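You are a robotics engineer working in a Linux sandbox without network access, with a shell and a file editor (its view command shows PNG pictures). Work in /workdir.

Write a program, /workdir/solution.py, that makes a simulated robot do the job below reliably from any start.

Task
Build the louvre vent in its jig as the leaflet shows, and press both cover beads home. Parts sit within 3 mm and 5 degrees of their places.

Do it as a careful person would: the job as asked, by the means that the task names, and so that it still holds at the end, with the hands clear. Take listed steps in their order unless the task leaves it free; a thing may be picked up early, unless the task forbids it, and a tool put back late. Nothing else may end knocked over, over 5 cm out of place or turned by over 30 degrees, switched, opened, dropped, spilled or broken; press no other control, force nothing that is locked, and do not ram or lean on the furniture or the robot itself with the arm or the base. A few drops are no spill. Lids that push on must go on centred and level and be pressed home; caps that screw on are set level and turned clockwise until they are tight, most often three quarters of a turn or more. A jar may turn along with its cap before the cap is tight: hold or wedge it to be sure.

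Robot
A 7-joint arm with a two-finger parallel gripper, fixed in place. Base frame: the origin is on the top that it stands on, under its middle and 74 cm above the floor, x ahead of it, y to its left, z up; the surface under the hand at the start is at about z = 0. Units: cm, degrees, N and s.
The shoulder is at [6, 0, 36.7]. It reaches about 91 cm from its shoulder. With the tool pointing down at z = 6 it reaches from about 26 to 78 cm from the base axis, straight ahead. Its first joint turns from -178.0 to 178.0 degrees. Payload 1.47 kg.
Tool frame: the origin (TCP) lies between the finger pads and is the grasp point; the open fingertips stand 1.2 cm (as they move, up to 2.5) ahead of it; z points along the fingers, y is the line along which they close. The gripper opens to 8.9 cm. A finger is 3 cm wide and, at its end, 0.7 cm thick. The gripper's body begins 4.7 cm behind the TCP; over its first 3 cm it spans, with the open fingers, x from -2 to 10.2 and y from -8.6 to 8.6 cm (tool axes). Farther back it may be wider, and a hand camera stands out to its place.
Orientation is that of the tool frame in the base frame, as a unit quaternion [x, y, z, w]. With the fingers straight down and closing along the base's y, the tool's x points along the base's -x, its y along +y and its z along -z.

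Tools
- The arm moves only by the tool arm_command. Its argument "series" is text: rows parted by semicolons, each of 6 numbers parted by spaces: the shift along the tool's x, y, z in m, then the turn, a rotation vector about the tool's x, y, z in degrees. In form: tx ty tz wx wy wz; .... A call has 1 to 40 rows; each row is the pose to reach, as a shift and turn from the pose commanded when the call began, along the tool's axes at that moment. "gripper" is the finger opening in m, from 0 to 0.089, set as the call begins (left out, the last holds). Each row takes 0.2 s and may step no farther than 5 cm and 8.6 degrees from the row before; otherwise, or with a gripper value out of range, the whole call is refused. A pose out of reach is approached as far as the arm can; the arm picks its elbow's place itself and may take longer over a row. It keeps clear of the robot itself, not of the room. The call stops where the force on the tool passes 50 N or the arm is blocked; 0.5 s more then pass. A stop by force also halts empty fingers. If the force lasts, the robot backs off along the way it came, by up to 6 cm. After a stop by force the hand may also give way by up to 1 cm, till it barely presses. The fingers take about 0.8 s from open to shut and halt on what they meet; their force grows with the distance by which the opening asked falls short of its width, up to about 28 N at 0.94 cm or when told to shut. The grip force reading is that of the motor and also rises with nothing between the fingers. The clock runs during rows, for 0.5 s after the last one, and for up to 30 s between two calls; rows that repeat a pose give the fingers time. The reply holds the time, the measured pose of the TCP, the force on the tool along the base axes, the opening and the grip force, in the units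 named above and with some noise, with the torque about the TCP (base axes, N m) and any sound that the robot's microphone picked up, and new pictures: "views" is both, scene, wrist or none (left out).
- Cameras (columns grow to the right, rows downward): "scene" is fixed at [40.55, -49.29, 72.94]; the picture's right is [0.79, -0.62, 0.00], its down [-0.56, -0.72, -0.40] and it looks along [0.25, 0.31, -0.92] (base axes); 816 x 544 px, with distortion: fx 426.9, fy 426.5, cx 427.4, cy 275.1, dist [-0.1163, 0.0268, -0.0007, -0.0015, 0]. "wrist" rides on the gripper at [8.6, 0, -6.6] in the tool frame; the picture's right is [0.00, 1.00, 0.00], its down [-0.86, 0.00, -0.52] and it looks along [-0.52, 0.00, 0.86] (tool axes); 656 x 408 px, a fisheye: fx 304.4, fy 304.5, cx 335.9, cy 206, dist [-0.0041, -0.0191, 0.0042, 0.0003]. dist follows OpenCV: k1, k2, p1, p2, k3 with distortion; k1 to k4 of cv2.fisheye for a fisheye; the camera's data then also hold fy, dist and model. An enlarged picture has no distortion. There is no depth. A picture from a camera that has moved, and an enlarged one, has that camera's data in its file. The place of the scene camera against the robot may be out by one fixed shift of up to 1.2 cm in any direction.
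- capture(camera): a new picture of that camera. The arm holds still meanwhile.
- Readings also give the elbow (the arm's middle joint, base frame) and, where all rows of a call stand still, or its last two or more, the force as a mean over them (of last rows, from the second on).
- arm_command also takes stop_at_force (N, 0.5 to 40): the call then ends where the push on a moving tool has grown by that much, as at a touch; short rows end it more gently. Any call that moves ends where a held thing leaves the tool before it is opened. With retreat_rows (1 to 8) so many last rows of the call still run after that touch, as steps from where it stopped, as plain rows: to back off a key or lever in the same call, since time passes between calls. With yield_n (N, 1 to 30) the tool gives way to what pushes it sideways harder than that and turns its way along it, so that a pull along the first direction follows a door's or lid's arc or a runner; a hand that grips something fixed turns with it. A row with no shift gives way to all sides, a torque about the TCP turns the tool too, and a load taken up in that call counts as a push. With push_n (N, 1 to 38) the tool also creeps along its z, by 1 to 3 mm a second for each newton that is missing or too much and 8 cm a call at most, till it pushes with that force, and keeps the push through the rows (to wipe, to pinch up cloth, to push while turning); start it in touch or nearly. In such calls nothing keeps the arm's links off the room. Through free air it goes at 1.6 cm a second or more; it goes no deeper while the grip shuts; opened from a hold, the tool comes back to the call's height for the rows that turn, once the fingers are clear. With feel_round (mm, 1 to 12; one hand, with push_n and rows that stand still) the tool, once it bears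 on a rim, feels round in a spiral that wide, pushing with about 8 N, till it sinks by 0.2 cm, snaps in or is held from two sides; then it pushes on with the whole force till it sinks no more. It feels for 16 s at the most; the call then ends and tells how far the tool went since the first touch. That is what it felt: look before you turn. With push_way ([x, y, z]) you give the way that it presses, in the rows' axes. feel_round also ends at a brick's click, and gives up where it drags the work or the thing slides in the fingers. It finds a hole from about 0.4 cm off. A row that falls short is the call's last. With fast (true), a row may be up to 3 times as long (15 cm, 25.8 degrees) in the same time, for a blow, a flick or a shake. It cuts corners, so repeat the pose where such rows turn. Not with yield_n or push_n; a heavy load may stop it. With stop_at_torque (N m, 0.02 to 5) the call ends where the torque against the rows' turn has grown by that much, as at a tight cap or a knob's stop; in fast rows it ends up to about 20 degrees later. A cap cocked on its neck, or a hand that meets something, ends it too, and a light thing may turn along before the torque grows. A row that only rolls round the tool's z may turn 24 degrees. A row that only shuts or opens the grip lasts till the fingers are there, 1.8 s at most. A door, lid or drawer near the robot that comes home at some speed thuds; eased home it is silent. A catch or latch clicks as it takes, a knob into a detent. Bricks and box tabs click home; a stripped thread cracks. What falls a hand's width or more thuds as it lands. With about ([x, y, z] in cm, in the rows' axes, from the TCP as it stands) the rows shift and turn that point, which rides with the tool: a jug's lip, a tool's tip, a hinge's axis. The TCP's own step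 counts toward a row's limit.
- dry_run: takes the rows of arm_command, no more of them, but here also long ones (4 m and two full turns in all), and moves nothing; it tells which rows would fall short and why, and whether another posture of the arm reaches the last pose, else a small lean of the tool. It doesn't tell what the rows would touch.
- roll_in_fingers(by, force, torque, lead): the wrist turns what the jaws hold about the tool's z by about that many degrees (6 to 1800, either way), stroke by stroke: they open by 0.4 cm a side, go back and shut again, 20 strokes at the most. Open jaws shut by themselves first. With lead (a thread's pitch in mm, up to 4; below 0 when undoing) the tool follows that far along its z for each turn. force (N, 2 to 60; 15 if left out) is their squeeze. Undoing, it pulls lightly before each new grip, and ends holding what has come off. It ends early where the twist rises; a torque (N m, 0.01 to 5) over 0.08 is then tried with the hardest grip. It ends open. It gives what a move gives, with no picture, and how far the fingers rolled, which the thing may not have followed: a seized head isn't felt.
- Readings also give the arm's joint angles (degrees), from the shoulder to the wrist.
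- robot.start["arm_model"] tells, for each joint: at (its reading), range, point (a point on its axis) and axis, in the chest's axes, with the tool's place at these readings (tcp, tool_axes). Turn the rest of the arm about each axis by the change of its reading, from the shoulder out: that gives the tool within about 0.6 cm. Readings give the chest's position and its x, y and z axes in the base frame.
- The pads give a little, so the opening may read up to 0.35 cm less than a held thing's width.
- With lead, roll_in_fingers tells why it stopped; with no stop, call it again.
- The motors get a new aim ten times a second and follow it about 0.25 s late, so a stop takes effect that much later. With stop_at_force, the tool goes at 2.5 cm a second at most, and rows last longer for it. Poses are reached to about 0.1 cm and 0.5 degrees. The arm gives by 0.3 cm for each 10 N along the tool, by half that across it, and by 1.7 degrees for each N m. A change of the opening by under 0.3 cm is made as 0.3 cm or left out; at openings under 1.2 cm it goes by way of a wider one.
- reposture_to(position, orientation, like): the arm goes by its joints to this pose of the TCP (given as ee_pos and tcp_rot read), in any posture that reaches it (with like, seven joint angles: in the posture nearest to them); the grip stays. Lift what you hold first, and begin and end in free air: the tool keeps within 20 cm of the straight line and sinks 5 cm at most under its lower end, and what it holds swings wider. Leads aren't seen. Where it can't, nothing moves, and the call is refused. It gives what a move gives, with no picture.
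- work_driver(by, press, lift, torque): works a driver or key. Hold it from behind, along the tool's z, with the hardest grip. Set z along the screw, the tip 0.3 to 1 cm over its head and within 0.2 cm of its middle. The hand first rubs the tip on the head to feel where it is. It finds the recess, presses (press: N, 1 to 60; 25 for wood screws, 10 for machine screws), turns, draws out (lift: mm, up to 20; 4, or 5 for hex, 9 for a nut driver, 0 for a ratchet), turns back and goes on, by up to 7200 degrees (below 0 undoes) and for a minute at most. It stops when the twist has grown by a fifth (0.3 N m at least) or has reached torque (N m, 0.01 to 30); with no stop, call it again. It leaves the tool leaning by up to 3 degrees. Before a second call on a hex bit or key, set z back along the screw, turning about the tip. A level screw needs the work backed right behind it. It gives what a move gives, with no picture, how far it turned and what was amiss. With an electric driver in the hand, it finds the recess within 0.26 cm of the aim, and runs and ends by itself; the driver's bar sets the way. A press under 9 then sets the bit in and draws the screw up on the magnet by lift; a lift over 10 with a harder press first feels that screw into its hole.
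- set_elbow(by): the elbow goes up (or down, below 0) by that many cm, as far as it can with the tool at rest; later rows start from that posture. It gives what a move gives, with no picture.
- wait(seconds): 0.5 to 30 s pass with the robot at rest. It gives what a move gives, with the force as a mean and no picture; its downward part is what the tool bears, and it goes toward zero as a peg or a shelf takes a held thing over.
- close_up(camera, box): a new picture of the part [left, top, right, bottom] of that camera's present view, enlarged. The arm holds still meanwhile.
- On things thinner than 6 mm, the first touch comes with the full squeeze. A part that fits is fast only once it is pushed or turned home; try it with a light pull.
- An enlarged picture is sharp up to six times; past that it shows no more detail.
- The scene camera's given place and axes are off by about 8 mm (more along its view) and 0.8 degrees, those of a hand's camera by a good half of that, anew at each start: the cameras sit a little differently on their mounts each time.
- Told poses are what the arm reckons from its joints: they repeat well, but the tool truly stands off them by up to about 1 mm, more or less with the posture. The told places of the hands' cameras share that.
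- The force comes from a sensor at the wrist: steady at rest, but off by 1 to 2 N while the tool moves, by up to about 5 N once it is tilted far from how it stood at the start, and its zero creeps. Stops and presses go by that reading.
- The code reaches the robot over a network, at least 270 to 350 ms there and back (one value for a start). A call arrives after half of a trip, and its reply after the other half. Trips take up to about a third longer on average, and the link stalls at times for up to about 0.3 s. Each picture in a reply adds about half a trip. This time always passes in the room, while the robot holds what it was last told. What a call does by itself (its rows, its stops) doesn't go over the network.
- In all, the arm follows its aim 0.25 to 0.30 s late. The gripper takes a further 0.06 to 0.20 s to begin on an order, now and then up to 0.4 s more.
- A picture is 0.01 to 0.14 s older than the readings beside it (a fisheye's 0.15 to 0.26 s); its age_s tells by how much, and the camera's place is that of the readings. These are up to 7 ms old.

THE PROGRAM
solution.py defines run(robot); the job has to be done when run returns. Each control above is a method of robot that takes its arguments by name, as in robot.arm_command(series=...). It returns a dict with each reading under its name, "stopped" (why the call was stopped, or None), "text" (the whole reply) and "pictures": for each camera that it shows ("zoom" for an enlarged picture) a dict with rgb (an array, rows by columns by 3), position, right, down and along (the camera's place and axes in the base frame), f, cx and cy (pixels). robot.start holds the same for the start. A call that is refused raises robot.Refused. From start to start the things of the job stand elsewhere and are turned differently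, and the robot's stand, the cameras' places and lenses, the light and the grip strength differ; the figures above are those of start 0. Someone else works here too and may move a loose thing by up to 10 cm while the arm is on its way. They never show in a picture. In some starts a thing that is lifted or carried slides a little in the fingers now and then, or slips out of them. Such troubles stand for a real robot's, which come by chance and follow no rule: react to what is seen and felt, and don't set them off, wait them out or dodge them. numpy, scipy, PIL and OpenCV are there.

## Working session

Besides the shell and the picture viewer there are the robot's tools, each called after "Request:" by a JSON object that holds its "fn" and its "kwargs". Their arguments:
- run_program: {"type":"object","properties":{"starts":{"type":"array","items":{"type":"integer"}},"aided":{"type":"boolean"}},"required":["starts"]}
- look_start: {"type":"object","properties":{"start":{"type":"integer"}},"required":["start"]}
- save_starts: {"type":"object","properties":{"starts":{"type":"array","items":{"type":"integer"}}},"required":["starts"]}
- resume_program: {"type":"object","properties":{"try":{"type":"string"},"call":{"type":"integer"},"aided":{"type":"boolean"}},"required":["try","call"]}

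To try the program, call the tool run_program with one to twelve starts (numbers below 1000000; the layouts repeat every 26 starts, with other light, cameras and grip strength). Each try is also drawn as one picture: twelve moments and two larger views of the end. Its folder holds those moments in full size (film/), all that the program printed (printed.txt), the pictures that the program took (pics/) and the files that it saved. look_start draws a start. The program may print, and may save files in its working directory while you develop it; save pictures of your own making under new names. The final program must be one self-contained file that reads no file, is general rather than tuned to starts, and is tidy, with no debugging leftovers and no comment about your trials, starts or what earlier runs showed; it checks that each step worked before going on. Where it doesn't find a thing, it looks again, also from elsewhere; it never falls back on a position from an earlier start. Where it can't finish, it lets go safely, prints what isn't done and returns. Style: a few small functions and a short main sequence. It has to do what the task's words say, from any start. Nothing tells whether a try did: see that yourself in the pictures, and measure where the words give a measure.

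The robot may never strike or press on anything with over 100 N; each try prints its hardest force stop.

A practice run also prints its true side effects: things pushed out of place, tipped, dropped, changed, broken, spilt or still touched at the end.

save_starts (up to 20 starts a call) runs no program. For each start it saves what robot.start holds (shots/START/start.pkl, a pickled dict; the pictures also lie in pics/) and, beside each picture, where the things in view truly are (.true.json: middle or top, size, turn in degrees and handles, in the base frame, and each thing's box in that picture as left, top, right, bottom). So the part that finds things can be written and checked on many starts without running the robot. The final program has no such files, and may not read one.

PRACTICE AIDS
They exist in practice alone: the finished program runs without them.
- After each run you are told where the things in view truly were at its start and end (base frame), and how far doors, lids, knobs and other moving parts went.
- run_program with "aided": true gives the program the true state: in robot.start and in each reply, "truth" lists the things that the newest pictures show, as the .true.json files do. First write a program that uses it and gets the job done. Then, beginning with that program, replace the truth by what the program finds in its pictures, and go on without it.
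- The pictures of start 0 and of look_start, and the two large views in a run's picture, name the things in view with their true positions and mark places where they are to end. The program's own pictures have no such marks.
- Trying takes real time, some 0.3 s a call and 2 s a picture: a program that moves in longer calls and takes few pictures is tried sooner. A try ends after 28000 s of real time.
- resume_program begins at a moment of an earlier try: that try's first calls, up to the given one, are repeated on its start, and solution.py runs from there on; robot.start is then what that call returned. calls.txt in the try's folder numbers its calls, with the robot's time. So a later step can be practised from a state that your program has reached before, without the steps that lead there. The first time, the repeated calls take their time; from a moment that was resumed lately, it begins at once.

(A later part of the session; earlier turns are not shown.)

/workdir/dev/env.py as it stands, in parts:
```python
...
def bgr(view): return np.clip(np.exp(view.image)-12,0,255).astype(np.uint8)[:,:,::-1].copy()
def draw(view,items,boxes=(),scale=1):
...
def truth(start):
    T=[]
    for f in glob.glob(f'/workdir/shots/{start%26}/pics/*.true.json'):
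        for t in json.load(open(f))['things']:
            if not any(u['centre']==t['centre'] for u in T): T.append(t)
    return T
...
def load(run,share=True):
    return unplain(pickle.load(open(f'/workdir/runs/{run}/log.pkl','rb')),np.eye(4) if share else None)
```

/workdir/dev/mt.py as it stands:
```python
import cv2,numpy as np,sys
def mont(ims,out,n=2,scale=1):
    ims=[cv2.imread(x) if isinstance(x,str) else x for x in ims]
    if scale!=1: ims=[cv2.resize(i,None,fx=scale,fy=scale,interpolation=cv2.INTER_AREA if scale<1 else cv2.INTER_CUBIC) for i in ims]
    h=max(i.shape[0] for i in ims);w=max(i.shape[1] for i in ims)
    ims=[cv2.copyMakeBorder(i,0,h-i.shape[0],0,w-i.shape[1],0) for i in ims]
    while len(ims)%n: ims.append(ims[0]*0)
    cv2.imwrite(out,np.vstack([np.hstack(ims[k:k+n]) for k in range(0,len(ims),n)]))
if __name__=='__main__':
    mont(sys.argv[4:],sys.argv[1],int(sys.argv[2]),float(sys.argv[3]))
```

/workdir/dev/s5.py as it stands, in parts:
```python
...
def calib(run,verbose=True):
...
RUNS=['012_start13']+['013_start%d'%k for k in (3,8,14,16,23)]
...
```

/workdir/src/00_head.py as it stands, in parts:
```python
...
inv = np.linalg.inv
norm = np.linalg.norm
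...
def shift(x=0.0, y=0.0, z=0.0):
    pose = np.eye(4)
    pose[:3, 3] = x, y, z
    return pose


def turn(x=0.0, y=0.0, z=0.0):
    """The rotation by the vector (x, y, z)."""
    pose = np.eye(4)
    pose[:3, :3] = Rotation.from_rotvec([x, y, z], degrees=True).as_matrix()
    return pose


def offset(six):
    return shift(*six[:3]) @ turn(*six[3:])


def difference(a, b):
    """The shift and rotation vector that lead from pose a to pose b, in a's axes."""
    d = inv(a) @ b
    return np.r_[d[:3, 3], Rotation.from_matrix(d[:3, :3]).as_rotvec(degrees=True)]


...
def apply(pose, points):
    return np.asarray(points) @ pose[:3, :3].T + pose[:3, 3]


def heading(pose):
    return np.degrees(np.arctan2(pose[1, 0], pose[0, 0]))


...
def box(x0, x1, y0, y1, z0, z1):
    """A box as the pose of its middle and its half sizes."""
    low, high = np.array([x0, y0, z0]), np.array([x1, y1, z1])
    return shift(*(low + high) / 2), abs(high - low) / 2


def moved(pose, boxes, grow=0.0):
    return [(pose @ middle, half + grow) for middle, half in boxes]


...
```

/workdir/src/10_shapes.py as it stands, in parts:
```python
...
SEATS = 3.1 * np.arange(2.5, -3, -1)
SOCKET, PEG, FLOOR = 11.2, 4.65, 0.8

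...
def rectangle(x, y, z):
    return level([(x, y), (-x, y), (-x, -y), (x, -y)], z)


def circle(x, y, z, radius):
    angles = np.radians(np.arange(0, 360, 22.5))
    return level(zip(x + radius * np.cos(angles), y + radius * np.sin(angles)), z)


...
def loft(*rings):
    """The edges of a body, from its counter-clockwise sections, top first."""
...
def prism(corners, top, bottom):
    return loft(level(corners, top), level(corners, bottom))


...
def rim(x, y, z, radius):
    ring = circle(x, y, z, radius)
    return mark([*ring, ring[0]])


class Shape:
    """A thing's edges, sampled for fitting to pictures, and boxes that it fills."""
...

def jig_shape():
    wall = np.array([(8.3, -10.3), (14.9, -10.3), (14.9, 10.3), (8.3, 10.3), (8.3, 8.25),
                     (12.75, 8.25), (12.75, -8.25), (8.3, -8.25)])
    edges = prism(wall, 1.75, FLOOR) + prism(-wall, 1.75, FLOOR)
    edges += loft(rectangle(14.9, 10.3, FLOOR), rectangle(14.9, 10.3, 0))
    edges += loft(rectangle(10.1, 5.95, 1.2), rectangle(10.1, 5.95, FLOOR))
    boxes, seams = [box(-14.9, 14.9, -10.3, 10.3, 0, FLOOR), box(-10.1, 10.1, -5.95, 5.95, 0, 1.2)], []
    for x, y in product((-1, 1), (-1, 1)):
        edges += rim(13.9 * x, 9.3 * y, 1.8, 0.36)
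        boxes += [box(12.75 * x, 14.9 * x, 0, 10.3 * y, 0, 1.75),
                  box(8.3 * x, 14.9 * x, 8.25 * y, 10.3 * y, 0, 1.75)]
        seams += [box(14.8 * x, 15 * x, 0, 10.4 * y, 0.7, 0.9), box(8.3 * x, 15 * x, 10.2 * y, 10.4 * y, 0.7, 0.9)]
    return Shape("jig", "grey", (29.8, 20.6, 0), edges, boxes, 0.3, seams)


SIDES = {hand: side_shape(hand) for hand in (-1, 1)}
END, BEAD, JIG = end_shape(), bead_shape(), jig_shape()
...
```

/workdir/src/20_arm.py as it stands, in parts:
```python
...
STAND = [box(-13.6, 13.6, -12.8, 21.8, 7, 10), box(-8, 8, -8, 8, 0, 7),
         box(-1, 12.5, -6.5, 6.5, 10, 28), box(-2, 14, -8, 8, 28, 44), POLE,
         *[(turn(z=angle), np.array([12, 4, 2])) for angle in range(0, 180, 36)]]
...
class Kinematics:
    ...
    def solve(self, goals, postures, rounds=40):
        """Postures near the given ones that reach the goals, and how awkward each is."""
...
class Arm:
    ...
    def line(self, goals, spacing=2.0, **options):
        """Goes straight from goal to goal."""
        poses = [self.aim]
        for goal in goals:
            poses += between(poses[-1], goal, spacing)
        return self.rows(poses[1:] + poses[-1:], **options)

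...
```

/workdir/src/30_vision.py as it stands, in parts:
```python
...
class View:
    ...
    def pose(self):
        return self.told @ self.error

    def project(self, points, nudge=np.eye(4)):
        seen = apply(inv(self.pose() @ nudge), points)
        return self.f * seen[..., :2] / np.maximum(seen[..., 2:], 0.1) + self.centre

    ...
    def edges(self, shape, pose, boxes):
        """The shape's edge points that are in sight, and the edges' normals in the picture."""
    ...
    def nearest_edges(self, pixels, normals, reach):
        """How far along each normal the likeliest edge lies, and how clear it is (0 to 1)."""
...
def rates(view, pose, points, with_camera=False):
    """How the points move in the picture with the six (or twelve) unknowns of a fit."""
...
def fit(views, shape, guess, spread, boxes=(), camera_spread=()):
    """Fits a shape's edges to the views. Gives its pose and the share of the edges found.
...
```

View /workdir/pics/m.png

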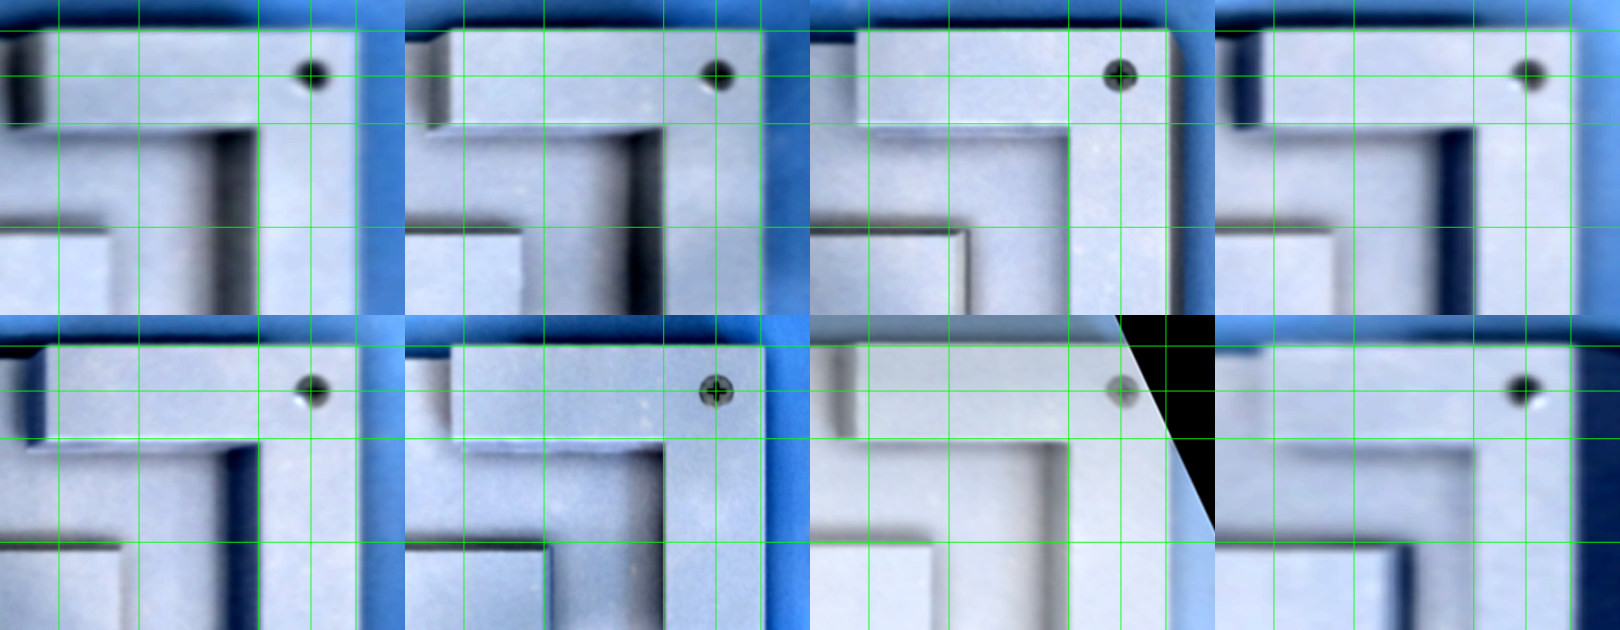

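```bash
cd /workdir/dev && sed -i 's/(8\.3, /(8.0, /g; s/8\.3 \* x/8.0 * x/g' ../src/10_shapes.py && cat > s7.py <<'EOF'
from s5 import *
ALL=[];ims=[]
for run in RUNS:
    L=calib(run,False);T=truth(int(run.split('start')[1]));out=run
    for i,(n,P,v) in enumerate(L['parts']):
        others=[b for j,(m,Q,_) in enumerate(L['parts']) if j!=i for b in moved(Q,{'side':SIDES[1],'end':END,'bead':BEAD}[m].boxes)]
        if n=='side': H=[(SIDES[h],P@turn(z=a)) for h in (-1,1) for a in (0,180)]
        elif n=='end': H=[(END,P)]
        else: continue
        R=[(*fit([v],s,p,[1,.6,.15,.3,.3,2.5],others),s) for s,p in H]
        p,sup,s=max(R,key=lambda r:r[1])
        p,sup=fit([v],s,p,[.1,.1,.3,.5,.5,.3],others)
        t=min([t for t in T if n in t['name']],key=lambda t:norm(np.array(t['centre'][:2])-p[:2,3]))
        print(run,n,np.array([r[1] for r in R]),round(sup,2),p[:3,3]-[*t['centre'][:2],4],round((heading(p)-t['yaw']+90*(n=='end')+90)%180-90,1),np.degrees(p[2,:2]))
        ALL.append((n,s,p,v,others));ims.append(draw(v,[(s,p)],others))
pickle.dump([(n,s is SIDES[1],p,v.image.astype(np.float16),v.pose(),v.f,v.centre) for n,s,p,v,o in ALL],open('/tmp/all.pkl','wb'))
mont([ims[k] for k in (0,1,2,8,9,10,12,22,23)],'/workdir/pics/m.png',3,.85)
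EOF
python3 s7.py
```

```text
012_start13 side [0.72 0.89 0.83 0.72] 0.88 [-0.11  0.15 -0.1 ] -0.7 [-0.09 -0.06]
012_start13 side [0.71 0.84 0.85 0.71] 0.86 [-0.13  0.1   0.13] -0.3 [-0.36 -0.03]
012_start13 end [0.96] 0.95 [-0.04 -0.01 -0.04] -0.2 [ 0.07 -0.11]
012_start13 end [0.95] 0.95 [ 0.    0.02 -0.03] -0.3 [ 0.01 -0.1 ]
013_start3 side [0.96 0.74 0.75 0.93] 0.96 [0.1  0.01 0.03] 0.5 [-0.04  0.03]
013_start3 side [0.83 0.8  0.95 0.82] 0.95 [0.13 0.04 0.03] -0.2 [ 0.04 -0.27]
013_start3 end [0.95] 0.95 [0.16 0.05 0.02] 0.6 [ 0.03 -0.19]
013_start3 end [0.96] 0.96 [ 0.1  -0.03  0.  ] 0.5 [ 0.06 -0.1 ]
013_start8 side [0.91 0.74 0.73 0.96] 0.96 [-0.06 -0.08  0.13] -0.5 [-0.08  0.07]
013_start8 side [0.94 0.8  0.81 0.78] 0.93 [-0.11 -0.08  0.13] -0.1 [0.09 0.25]
013_start8 end [0.96] 0.96 [-0.05 -0.04  0.12] 0.2 [ 0.05 -0.04]
013_start8 end [0.96] 0.96 [-0.06 -0.12  0.11] -0.6 [-0.07  0.04]
013_start14 side [0.98 0.68 0.67 0.94] 0.98 [-0.03  0.1   0.  ] -0.0 [ 0.05 -0.18]
013_start14 side [0.7  0.71 0.72 0.71] 0.82 [-0.08  0.17  0.07] 0.2 [0.03 0.19]
013_start14 end [0.87] 0.95 [-0.06  0.05 -0.03] 0.1 [ 0.19 -0.2 ]
013_start14 end [0.94] 0.93 [ 0.02  0.02 -0.  ] 0.1 [-0.02 -0.16]
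013_start16 side [0.95 0.7  0.71 0.88] 0.91 [ 0.09 -0.02  0.18] -0.1 [0.43 0.02]
013_start16 side [0.75 0.81 0.9  0.73] 0.9 [ 0.01 -0.09  0.02] 0.0 [-0.16 -0.12]
013_start16 end [0.95] 0.95 [ 0.16 -0.04 -0.04] -0.1 [0.03 0.01]
013_start16 end [0.96] 0.96 [ 0.19 -0.04 -0.02] -0.7 [-0.11 -0.06]
013_start23 side [0.9  0.76 0.76 0.96] 0.96 [-0.06 -0.11  0.01] -0.3 [-0.11 -0.09]
013_start23 side [0.72 0.97 0.92 0.74] 0.96 [-0.1  -0.11 -0.01] -0.4 [-0.16 -0.1 ]
013_start23 end [0.94] 0.94 [-0.14 -0.02 -0.02] -0.3 [0.04 0.04]
013_start23 end [0.24] 0.26 [ 0.12 -0.31 -0.06] 3.6 [-0.02  0.11]
```

View /workdir/pics/m.png

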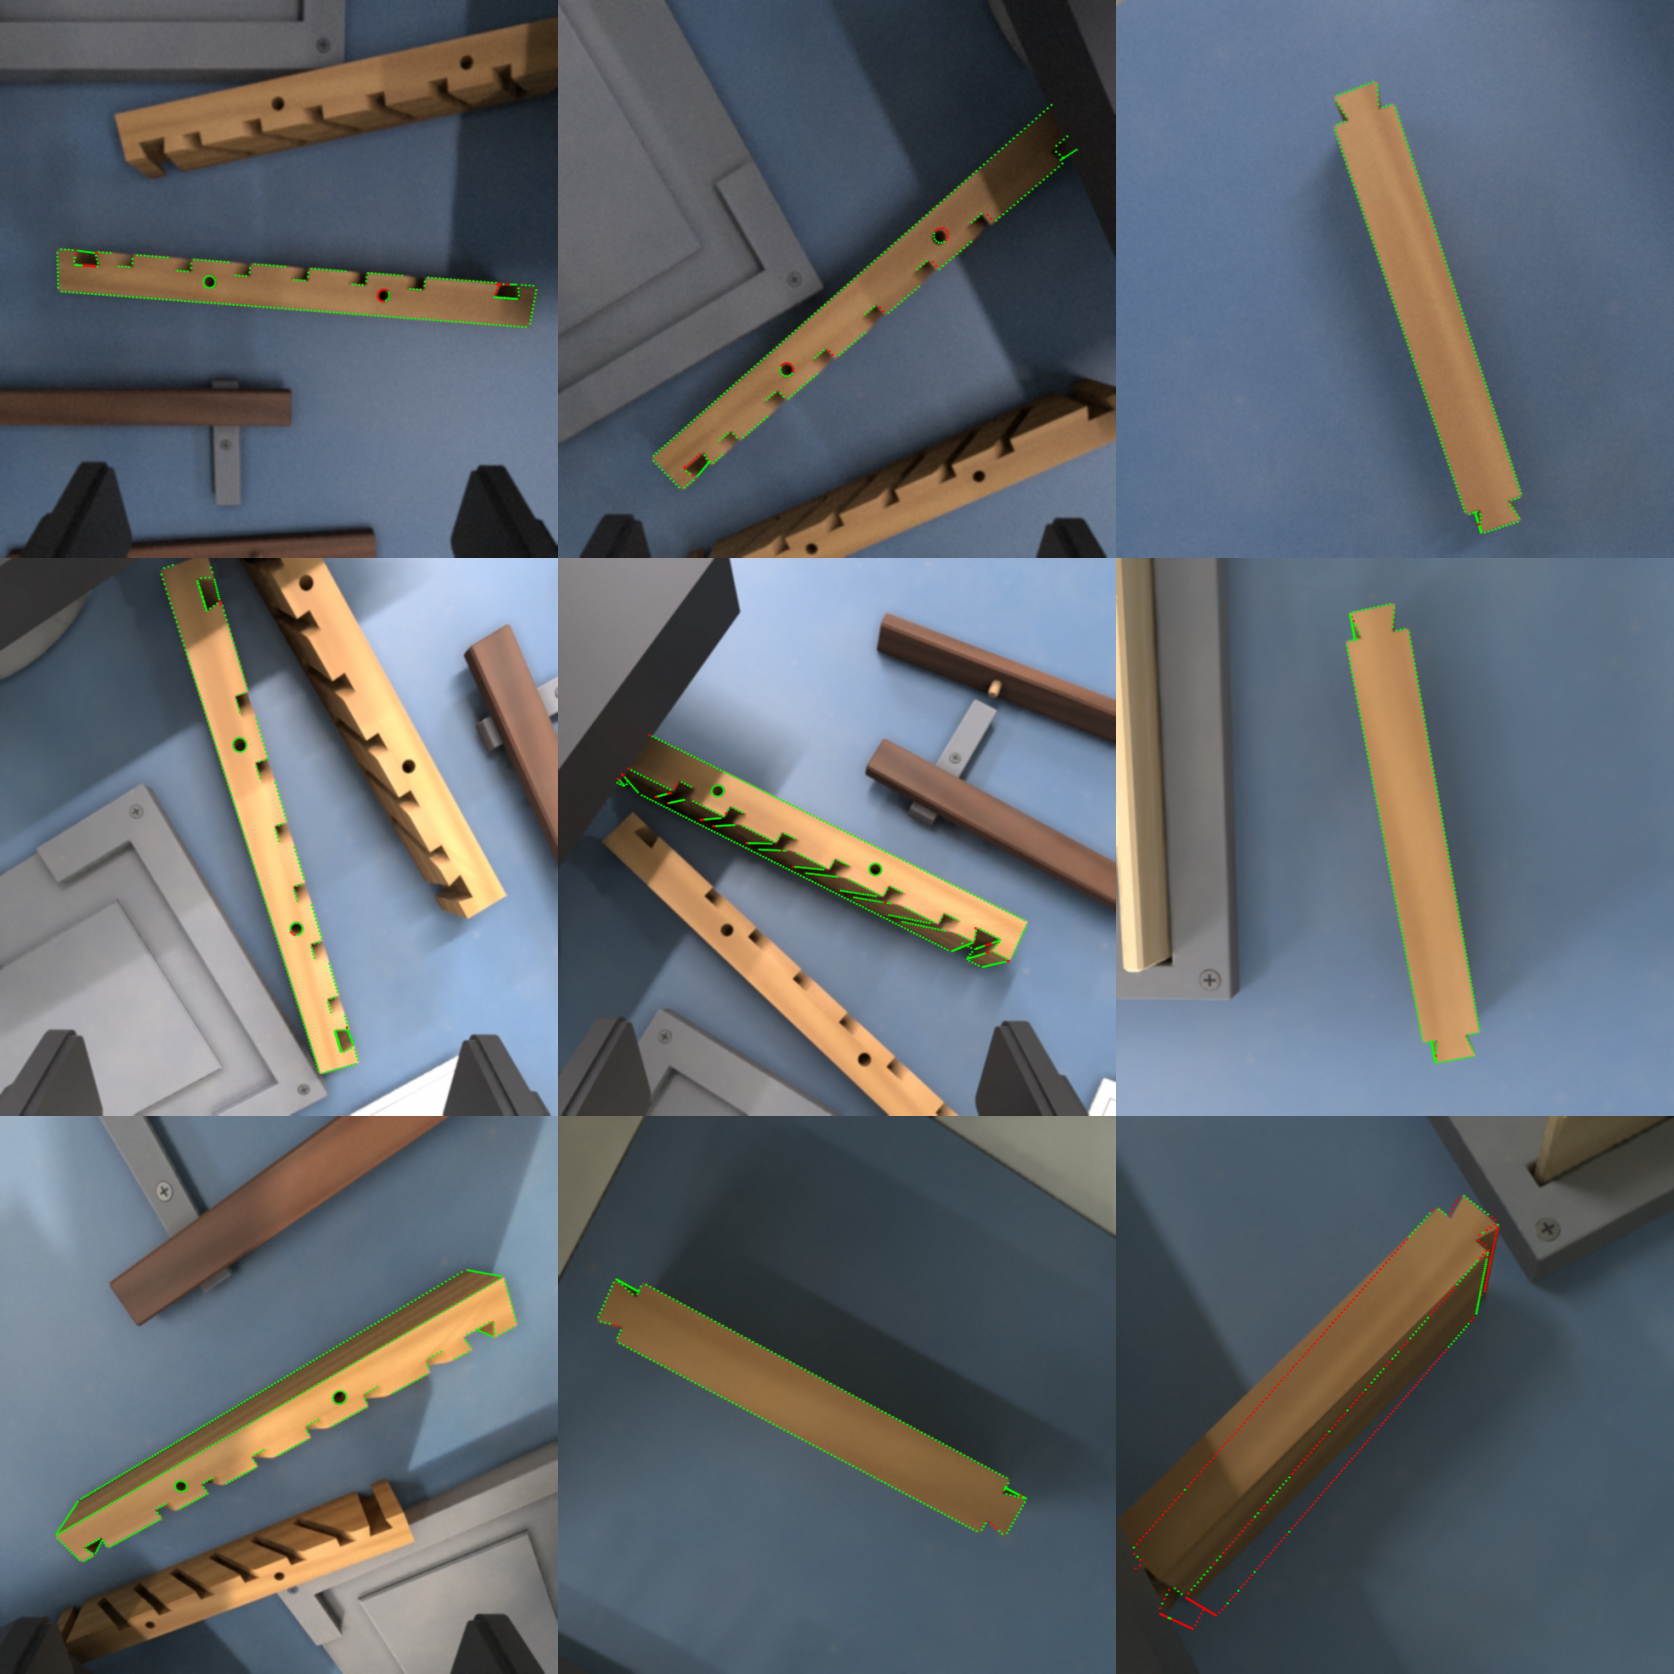

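```bash
cd /workdir/dev && cat > s8.py <<'EOF'
from env import *
A=pickle.load(open('/tmp/all.pkl','rb'))
def rect(a,X,Y):
    n,h,p,im,cam,f,c=a
    P=apply(inv(cam)@p,np.dstack([X,Y*(1 if h or n=='end' else -1),X*0]));px=(f*P[...,:2]/P[...,2:]+c).astype(np.float32)
    return cv2.remap((np.exp(im.astype(np.float32))-12)[:,:,::-1].copy(),px,None,cv2.INTER_CUBIC)
r=.0165
X,Y=np.meshgrid(np.arange(-13.2,13.2,r),np.arange(1.4,-.6,-r));ims=[]
for a in A:
    if a[0]=='side':
        im=rect(a,X,Y);im=(im/np.percentile(im,90)*200).clip(0,255).astype(np.uint8)
        for x in (-12.7,-11.2,-4.65,4.65,11.2,12.7,*(SEATS+.99)): cv2.line(im,(int((x+13.2)/r),0),(int((x+13.2)/r),18),(0,255,0),1)
        for x in (-4.65,4.65): cv2.circle(im,(int(round((x+13.2)/r)),int(round(1.4/r))),2,(0,255,0),-1)
        ims.append(im)
mont(ims,'/workdir/pics/m.png',1,1)
EOF
python3 s8.py
```

```text
(no output)
```

View /workdir/pics/m.png

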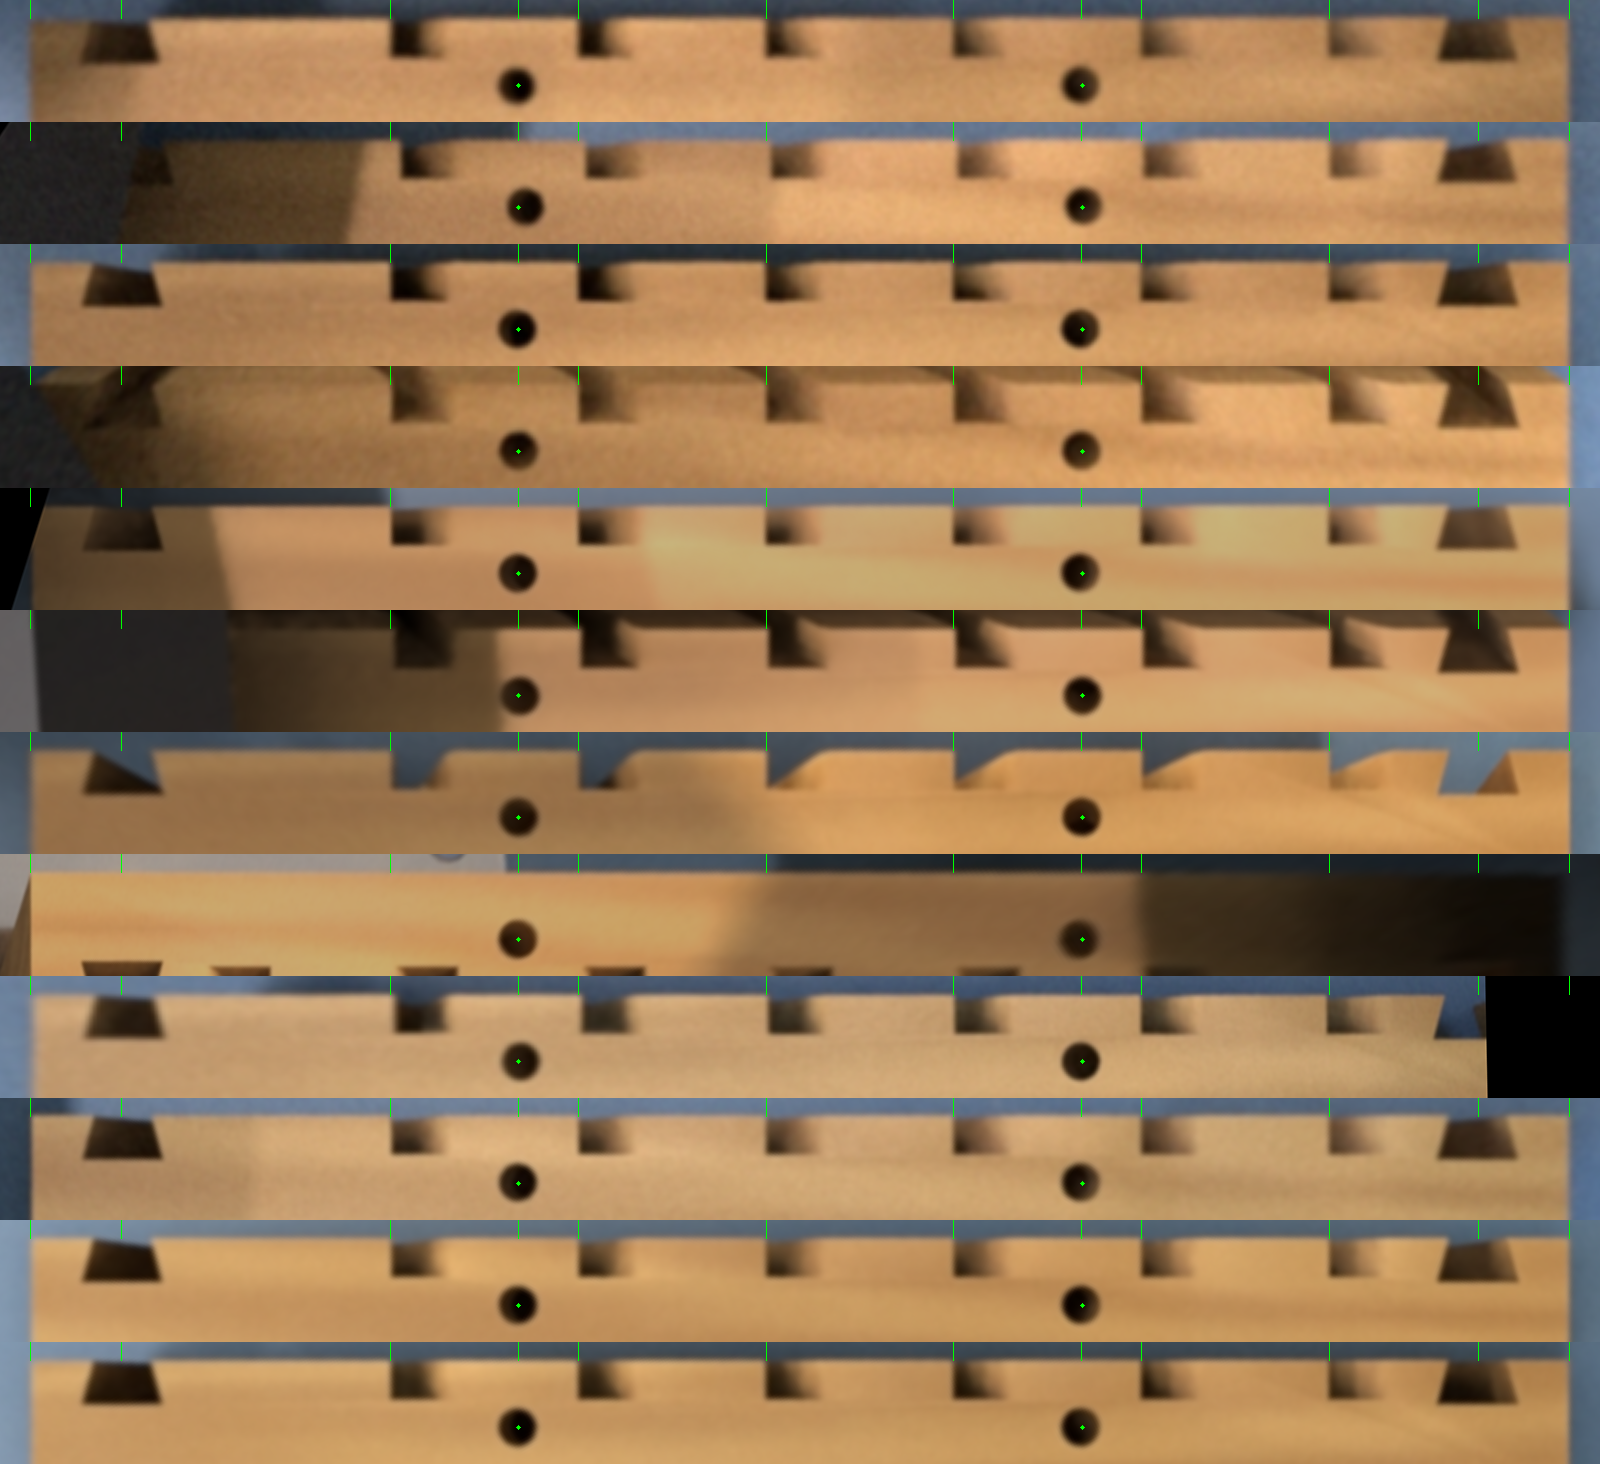

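```bash
cd /workdir/dev && cat > s9.py <<'EOF'
from s5 import *
import s5,env
def jig(d):
    ox,oy,zt,zb,px,py,lx,tx,ty,tz,sx,sy,sz,sr,z0=d
    wall=np.array([(lx,-oy),(ox,-oy),(ox,oy),(lx,oy),(lx,py),(px,py),(px,-py),(lx,-py)])
    e=prism(wall,zt,zb)+prism(-wall,zt,zb)+loft(rectangle(ox,oy,zb),rectangle(ox,oy,z0))+loft(rectangle(tx,ty,tz),rectangle(tx,ty,zb))
    for x,y in product((-1,1),(-1,1)): e+=rim(sx*x,sy*y,sz,sr)
    return e
names='ox oy zt zb px py lx tx ty tz sx sy sz sr z0'.split()
d0=np.array([14.9,10.3,1.75,.8,12.75,8.25,8,10.1,5.95,1.2,13.9,9.3,1.8,.36,0])
E0=np.array([(a,b) for a,b,*_ in jig(d0)],float)
# map each sample to (edge, share)
S=JIG.samples[:,0];idx=[];sh=[]
for p in S:
    t=np.clip(((p-E0[:,0])*(E0[:,1]-E0[:,0])).sum(1)/norm(E0[:,1]-E0[:,0],axis=1)**2,0,1)
    k=norm(E0[:,0]+t[:,None]*(E0[:,1]-E0[:,0])-p,axis=1).argmin();idx.append(k);sh.append(t[k])
sh=np.array(sh)[:,None]
def pts(d):
    E=np.array([(a,b) for a,b,*_ in jig(d)],float)[idx];return E[:,0]+sh*(E[:,1]-E[:,0])
D=np.array([(pts(d0+.01*e)-pts(d0))/.01 for e in np.eye(15)])
Ls=[calib(r,False) for r in RUNS];d=d0.copy();n=15+12*len(Ls)
for reach in (3,3,2,2,1.5,1.5,1.5):
    JIG.samples[:,0]=pts(d);H=np.zeros((n,n));g=np.zeros(n);H[:15,:15]+=np.eye(15)/.2**2;g[:15]-=(d-d0)/.2**2
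    key={tuple(p):k for k,p in enumerate(JIG.samples[:,0])}
    for i,L in enumerate(Ls):
        cols=np.r_[0:15,15+12*i:27+12*i];J=L['jig']
        H[cols[17],cols[17]]+=1/.05**2;g[cols[17]]-=J[2,3]/.05**2
        for v in L['cal']:
            P,N=v.edges(JIG,J,L['bx']);k=[key[tuple(p)] for p in P]
            here,ch=rates(v,J,P,True);cd=np.array([(v.project(apply(J,P+.01*x[k]))-here)/.01 for x in D])
            gap,cl=v.nearest_edges(here,N,reach);A=(np.concatenate([cd,ch])*N).sum(2);w=.2*cl/(1+(2*gap/reach)**2)**2
            H[np.ix_(cols,cols)]+=(A*w)@A.T;g[cols]+=(A*w)@gap
    x=np.linalg.solve(H,g);d+=x[:15]
    for i,L in enumerate(Ls):
        L['jig']=L['jig']@offset(x[15+12*i:21+12*i]);e=L['cal'][0].error;e[:]=e@offset(x[21+12*i:27+12*i])
print(dict(zip(names,d.round(3).tolist())))
for L in Ls: print(difference(shift(),L['cal'][0].error),L['jig'][:3,3])
# plate
for L,r in zip(Ls,RUNS):
    PL=Shape('p','x',(27,34,3),loft(rectangle(13.6,17.3,0),rectangle(13.6,17.3,-3)),[box(-13.6,13.6,-17.3,17.3,-3,0)],.5)
    for v in L['survey']: v.blockers=v.blockers[:16]+STAND[2:5]
    p,s=fit(L['survey'],PL,shift(0,4.5,10),[1,1,1,.01,.01,1]);print(r,p[:3,3],round(heading(p),1),round(s,2))
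    L['plate']=PL,p
mont([draw(L['survey'][k],[L['plate']])[380:620,130:530] for L in Ls[:4] for k in (1,4,7)],'/workdir/pics/m.png',3,1.3)
EOF
python3 s9.py
```

```text
{'ox': 15.059, 'oy': 10.442, 'zt': 1.728, 'zb': 0.814, 'px': 12.797, 'py': 8.257, 'lx': 8.039, 'tx': 10.107, 'ty': 5.92, 'tz': 1.036, 'sx': 13.969, 'sy': 9.356, 'sz': 1.792, 'sr': 0.333, 'z0': 0.159}
[-0.09 -0.29 -0.48 -0.15 -0.49 -0.31] [34.88 -7.42 -0.06]
[ 0.03 -0.24 -0.32 -0.3   0.51  0.06] [23.11 19.44  0.  ]
[ 0.18  0.23 -0.64  0.06 -0.07 -0.59] [ 29.9  -12.56   0.07]
[-0.06 -0.27  0.63 -0.57 -0.12  0.5 ] [35.03 -2.38  0.01]
[-0.03  0.24  0.82 -0.14 -0.49  0.63] [35.06 -7.57 -0.04]
[ 0.33  0.03 -0.94 -0.62  0.38 -0.48] [29.86 37.45  0.02]
012_start13 [ 0.06  4.39 10.14] -0.1 0.95
013_start3 [ 0.34  4.23 10.18] -0.2 0.88
013_start8 [ 0.11  4.26 10.24] 0.1 0.97
013_start14 [ 0.15  4.51 10.12] -0.0 0.84
013_start16 [-0.79  5.27  9.07] -0.6 0.56
013_start23 [ 0.13  4.23 10.28] 0.1 0.96
```

View /workdir/pics/m.png

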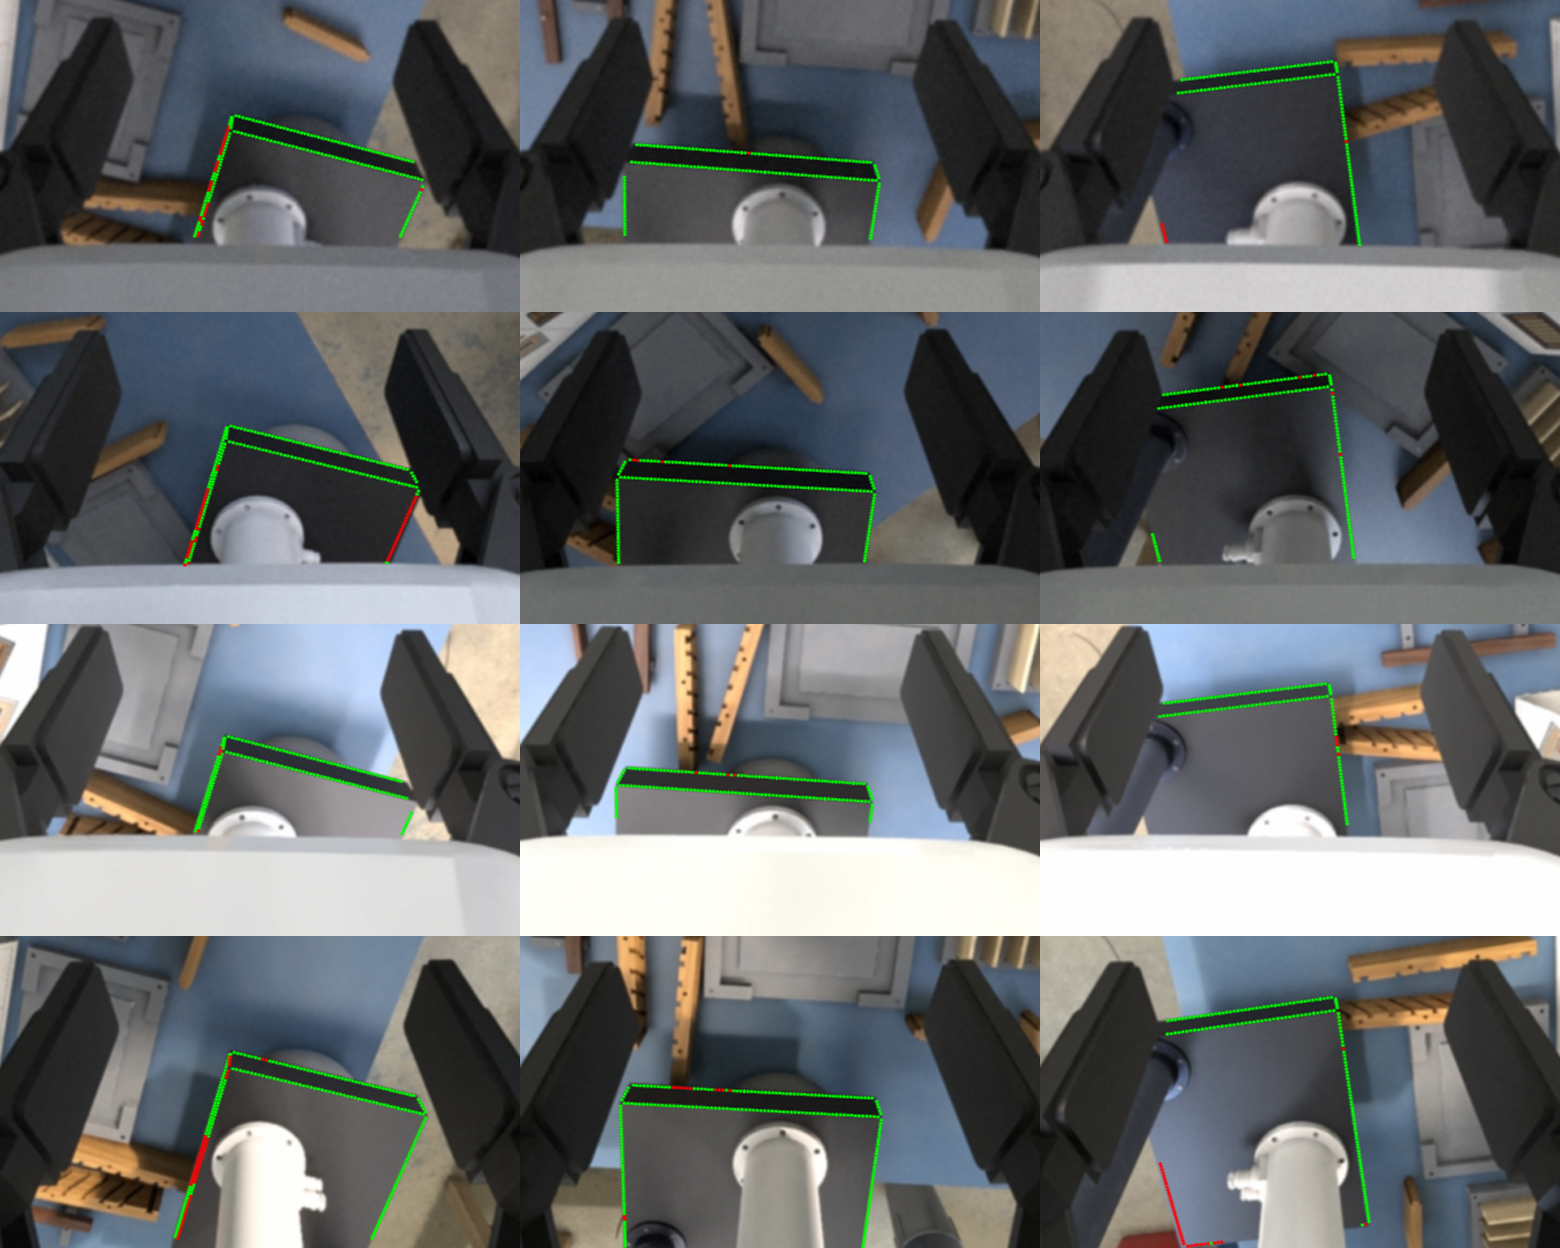

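```bash
cd /workdir/dev && cat > s10.py <<'EOF'
exec(open('s9.py').read().split('Ls=[')[0])
A=pickle.load(open('/tmp/all.pkl','rb'))
Ls=[calib(r,False) for r in RUNS];d=d0.copy()
obs=[];objs=[];k=0
for i,L in enumerate(Ls):
    objs.append([JIG,L['jig'],0]);j=len(objs)-1
    for v in L['cal']+L['survey']:
        if len(v.edges(JIG,L['jig'],L['bx'])[0])>250: obs.append([v,i,j,L['bx'],np.zeros(6),v.told.copy()])
    for n,P,v in L['parts'][:4]:
        a=A[k];k+=1
        if k-1 in (1,13,23): continue
        objs.append([END if n=='end' else SIDES[1 if a[1] else -1],a[2],4]);obs.append([v,i,len(objs)-1,moved(np.eye(4),STAND[:1],.6),np.zeros(6),v.told.copy()])
c0=15;o0=c0+6*len(Ls);n0=o0+6*len(objs);n=n0+6*len(obs);sysd=np.array([.05]*3+[.07]*3)
for reach in (4,3,3,2,2,2,1.5,1.5,1.5,1.5):
    JIG.samples[:,0]=pts(d);H=np.zeros((n,n));g=np.zeros(n);H[:15,:15]+=np.eye(15)/.3**2;g[:15]-=(d-d0)/.3**2
    key={tuple(p):k for k,p in enumerate(JIG.samples[:,0])}
    for j,(s,P,z) in enumerate(objs):
        cols=o0+6*j+np.arange(2,5);dd=difference(shift(*P[:2,3],z)@turn(z=heading(P)),P)[2:5];H[cols,cols]+=1/.02**2;g[cols]-=dd/.02**2
    for m,(v,i,j,bx,nu,told) in enumerate(obs):
        s,J,_=objs[j];v.told=told@offset(nu)
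        cn=n0+6*m+np.arange(6);H[cn,cn]+=1/sysd**2;g[cn]-=nu/sysd**2
        cols=np.r_[0:15,o0+6*j:o0+6*j+6,c0+6*i:c0+6*i+6,cn]
        P,N=v.edges(s,J,bx);here,ch=rates(v,J,P,True)
        if s is JIG:
            k=[key[tuple(p)] for p in P];cd=np.array([(v.project(apply(J,P+.01*x[k]))-here)/.01 for x in D])
        else: cd=np.zeros((15,*here.shape))
        gap,cl=v.nearest_edges(here,N,reach);M=(np.concatenate([cd,ch,ch[6:]])*N).sum(2);w=.2*cl/(1+(2*gap/reach)**2)**2
        H[np.ix_(cols,cols)]+=(M*w)@M.T;g[cols]+=(M*w)@gap
    x=np.linalg.solve(H,g);d+=x[:15]
    for i,L in enumerate(Ls): e=L['cal'][0].error;e[:]=e@offset(x[c0+6*i:c0+6*i+6])
    for j,o in enumerate(objs): o[1]=o[1]@offset(x[o0+6*j:o0+6*j+6])
    for m,o in enumerate(obs): o[4]=o[4]+x[n0+6*m:n0+6*m+6]
print(dict(zip(names,d.round(3).tolist())))
for L,o in zip(Ls,[o for o in objs if o[0] is JIG]): print(difference(shift(),L['cal'][0].error),o[1][:3,3],round(heading(o[1]),2))
print('nuisance rms',np.sqrt((np.array([o[4] for o in obs])**2).mean(0)))
EOF
python3 s10.py
```

```text
{'ox': 15.01, 'oy': 10.407, 'zt': 1.61, 'zb': 0.705, 'px': 12.756, 'py': 8.232, 'lx': 8.016, 'tx': 10.077, 'ty': 5.918, 'tz': 1.166, 'sx': 13.913, 'sy': 9.316, 'sz': 1.696, 'sr': 0.331, 'z0': 0.819}
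[-0.12 -0.31 -0.33 -0.14 -0.43 -0.4 ] [34.88 -7.43 -0.  ] -89.98
[ 0.14 -0.29 -0.13 -0.31  0.25  0.29] [23.09 19.43 -0.  ] -44.99
[ 0.18  0.12 -0.39 -0.01 -0.05 -0.68] [ 29.9  -12.54   0.  ] -89.97
[-0.06 -0.33  0.8  -0.63 -0.07  0.25] [35.02 -2.38  0.  ] -89.87
[-0.1   0.17  0.96 -0.25 -0.09 -0.28] [35.05 -7.56  0.  ] -89.93
[ 0.31  0.01 -0.73 -0.6   0.41 -0.4 ] [29.84 37.46  0.  ] -89.93
nuisance rms [0.01 0.01 0.01 0.02 0.02 0.01]
```

```bash
cd /workdir/dev && python3 - <<'EOF'
p='/workdir/src/10_shapes.py';s=open(p).read()
a=s.index('def jig_shape');b=s.index('SIDES = ')
s=s[:a]+'''def jig_shape():
    wall = np.array([(8, -10.4), (15, -10.4), (15, 10.4), (8, 10.4), (8, 8.23), (12.76, 8.23),
                     (12.76, -8.23), (8, -8.23)])
    edges = prism(wall, 1.62, FLOOR) + prism(-wall, 1.62, FLOOR)
    edges += loft(rectangle(15, 10.4, FLOOR), rectangle(15, 10.4, 0.05))
    edges += loft(rectangle(10.08, 5.92, 1.15), rectangle(10.08, 5.92, FLOOR))
    boxes, seams = [box(-15, 15, -10.4, 10.4, 0, FLOOR), box(-10.08, 10.08, -5.92, 5.92, 0, 1.15)], []
    for x, y in product((-1, 1), (-1, 1)):
        edges += rim(13.91 * x, 9.31 * y, 1.7, 0.335)
        boxes += [box(12.76 * x, 15 * x, 0, 10.4 * y, 0, 1.62), box(8 * x, 15 * x, 8.23 * y, 10.4 * y, 0, 1.62)]
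        seams += [box(14.9 * x, 16 * x, 0, 11 * y, 0.6, 0.9), box(8 * x, 16 * x, 10.3 * y, 11 * y, 0.6, 0.9)]
    return Shape("jig", "grey", (30, 20.8, 0), edges, boxes, 0.3, seams)


'''+s[b:]
s=s.replace("SOCKET, PEG, FLOOR = 11.2, 4.65, 0.8","SOCKET, PEG, FLOOR = 11.2, 4.65, 0.7")
open(p,'w').write(s)
EOF
cat > s11.py <<'EOF'
from s5 import *
ims=[]
for run in RUNS:
    L=load(run)
    for n,P,v in L['parts'][4:]: ims.append(bgr(v))
mont(ims,'/workdir/pics/m.png',4,.63)
EOF
python3 s11.py
```

```text
(no output)
```

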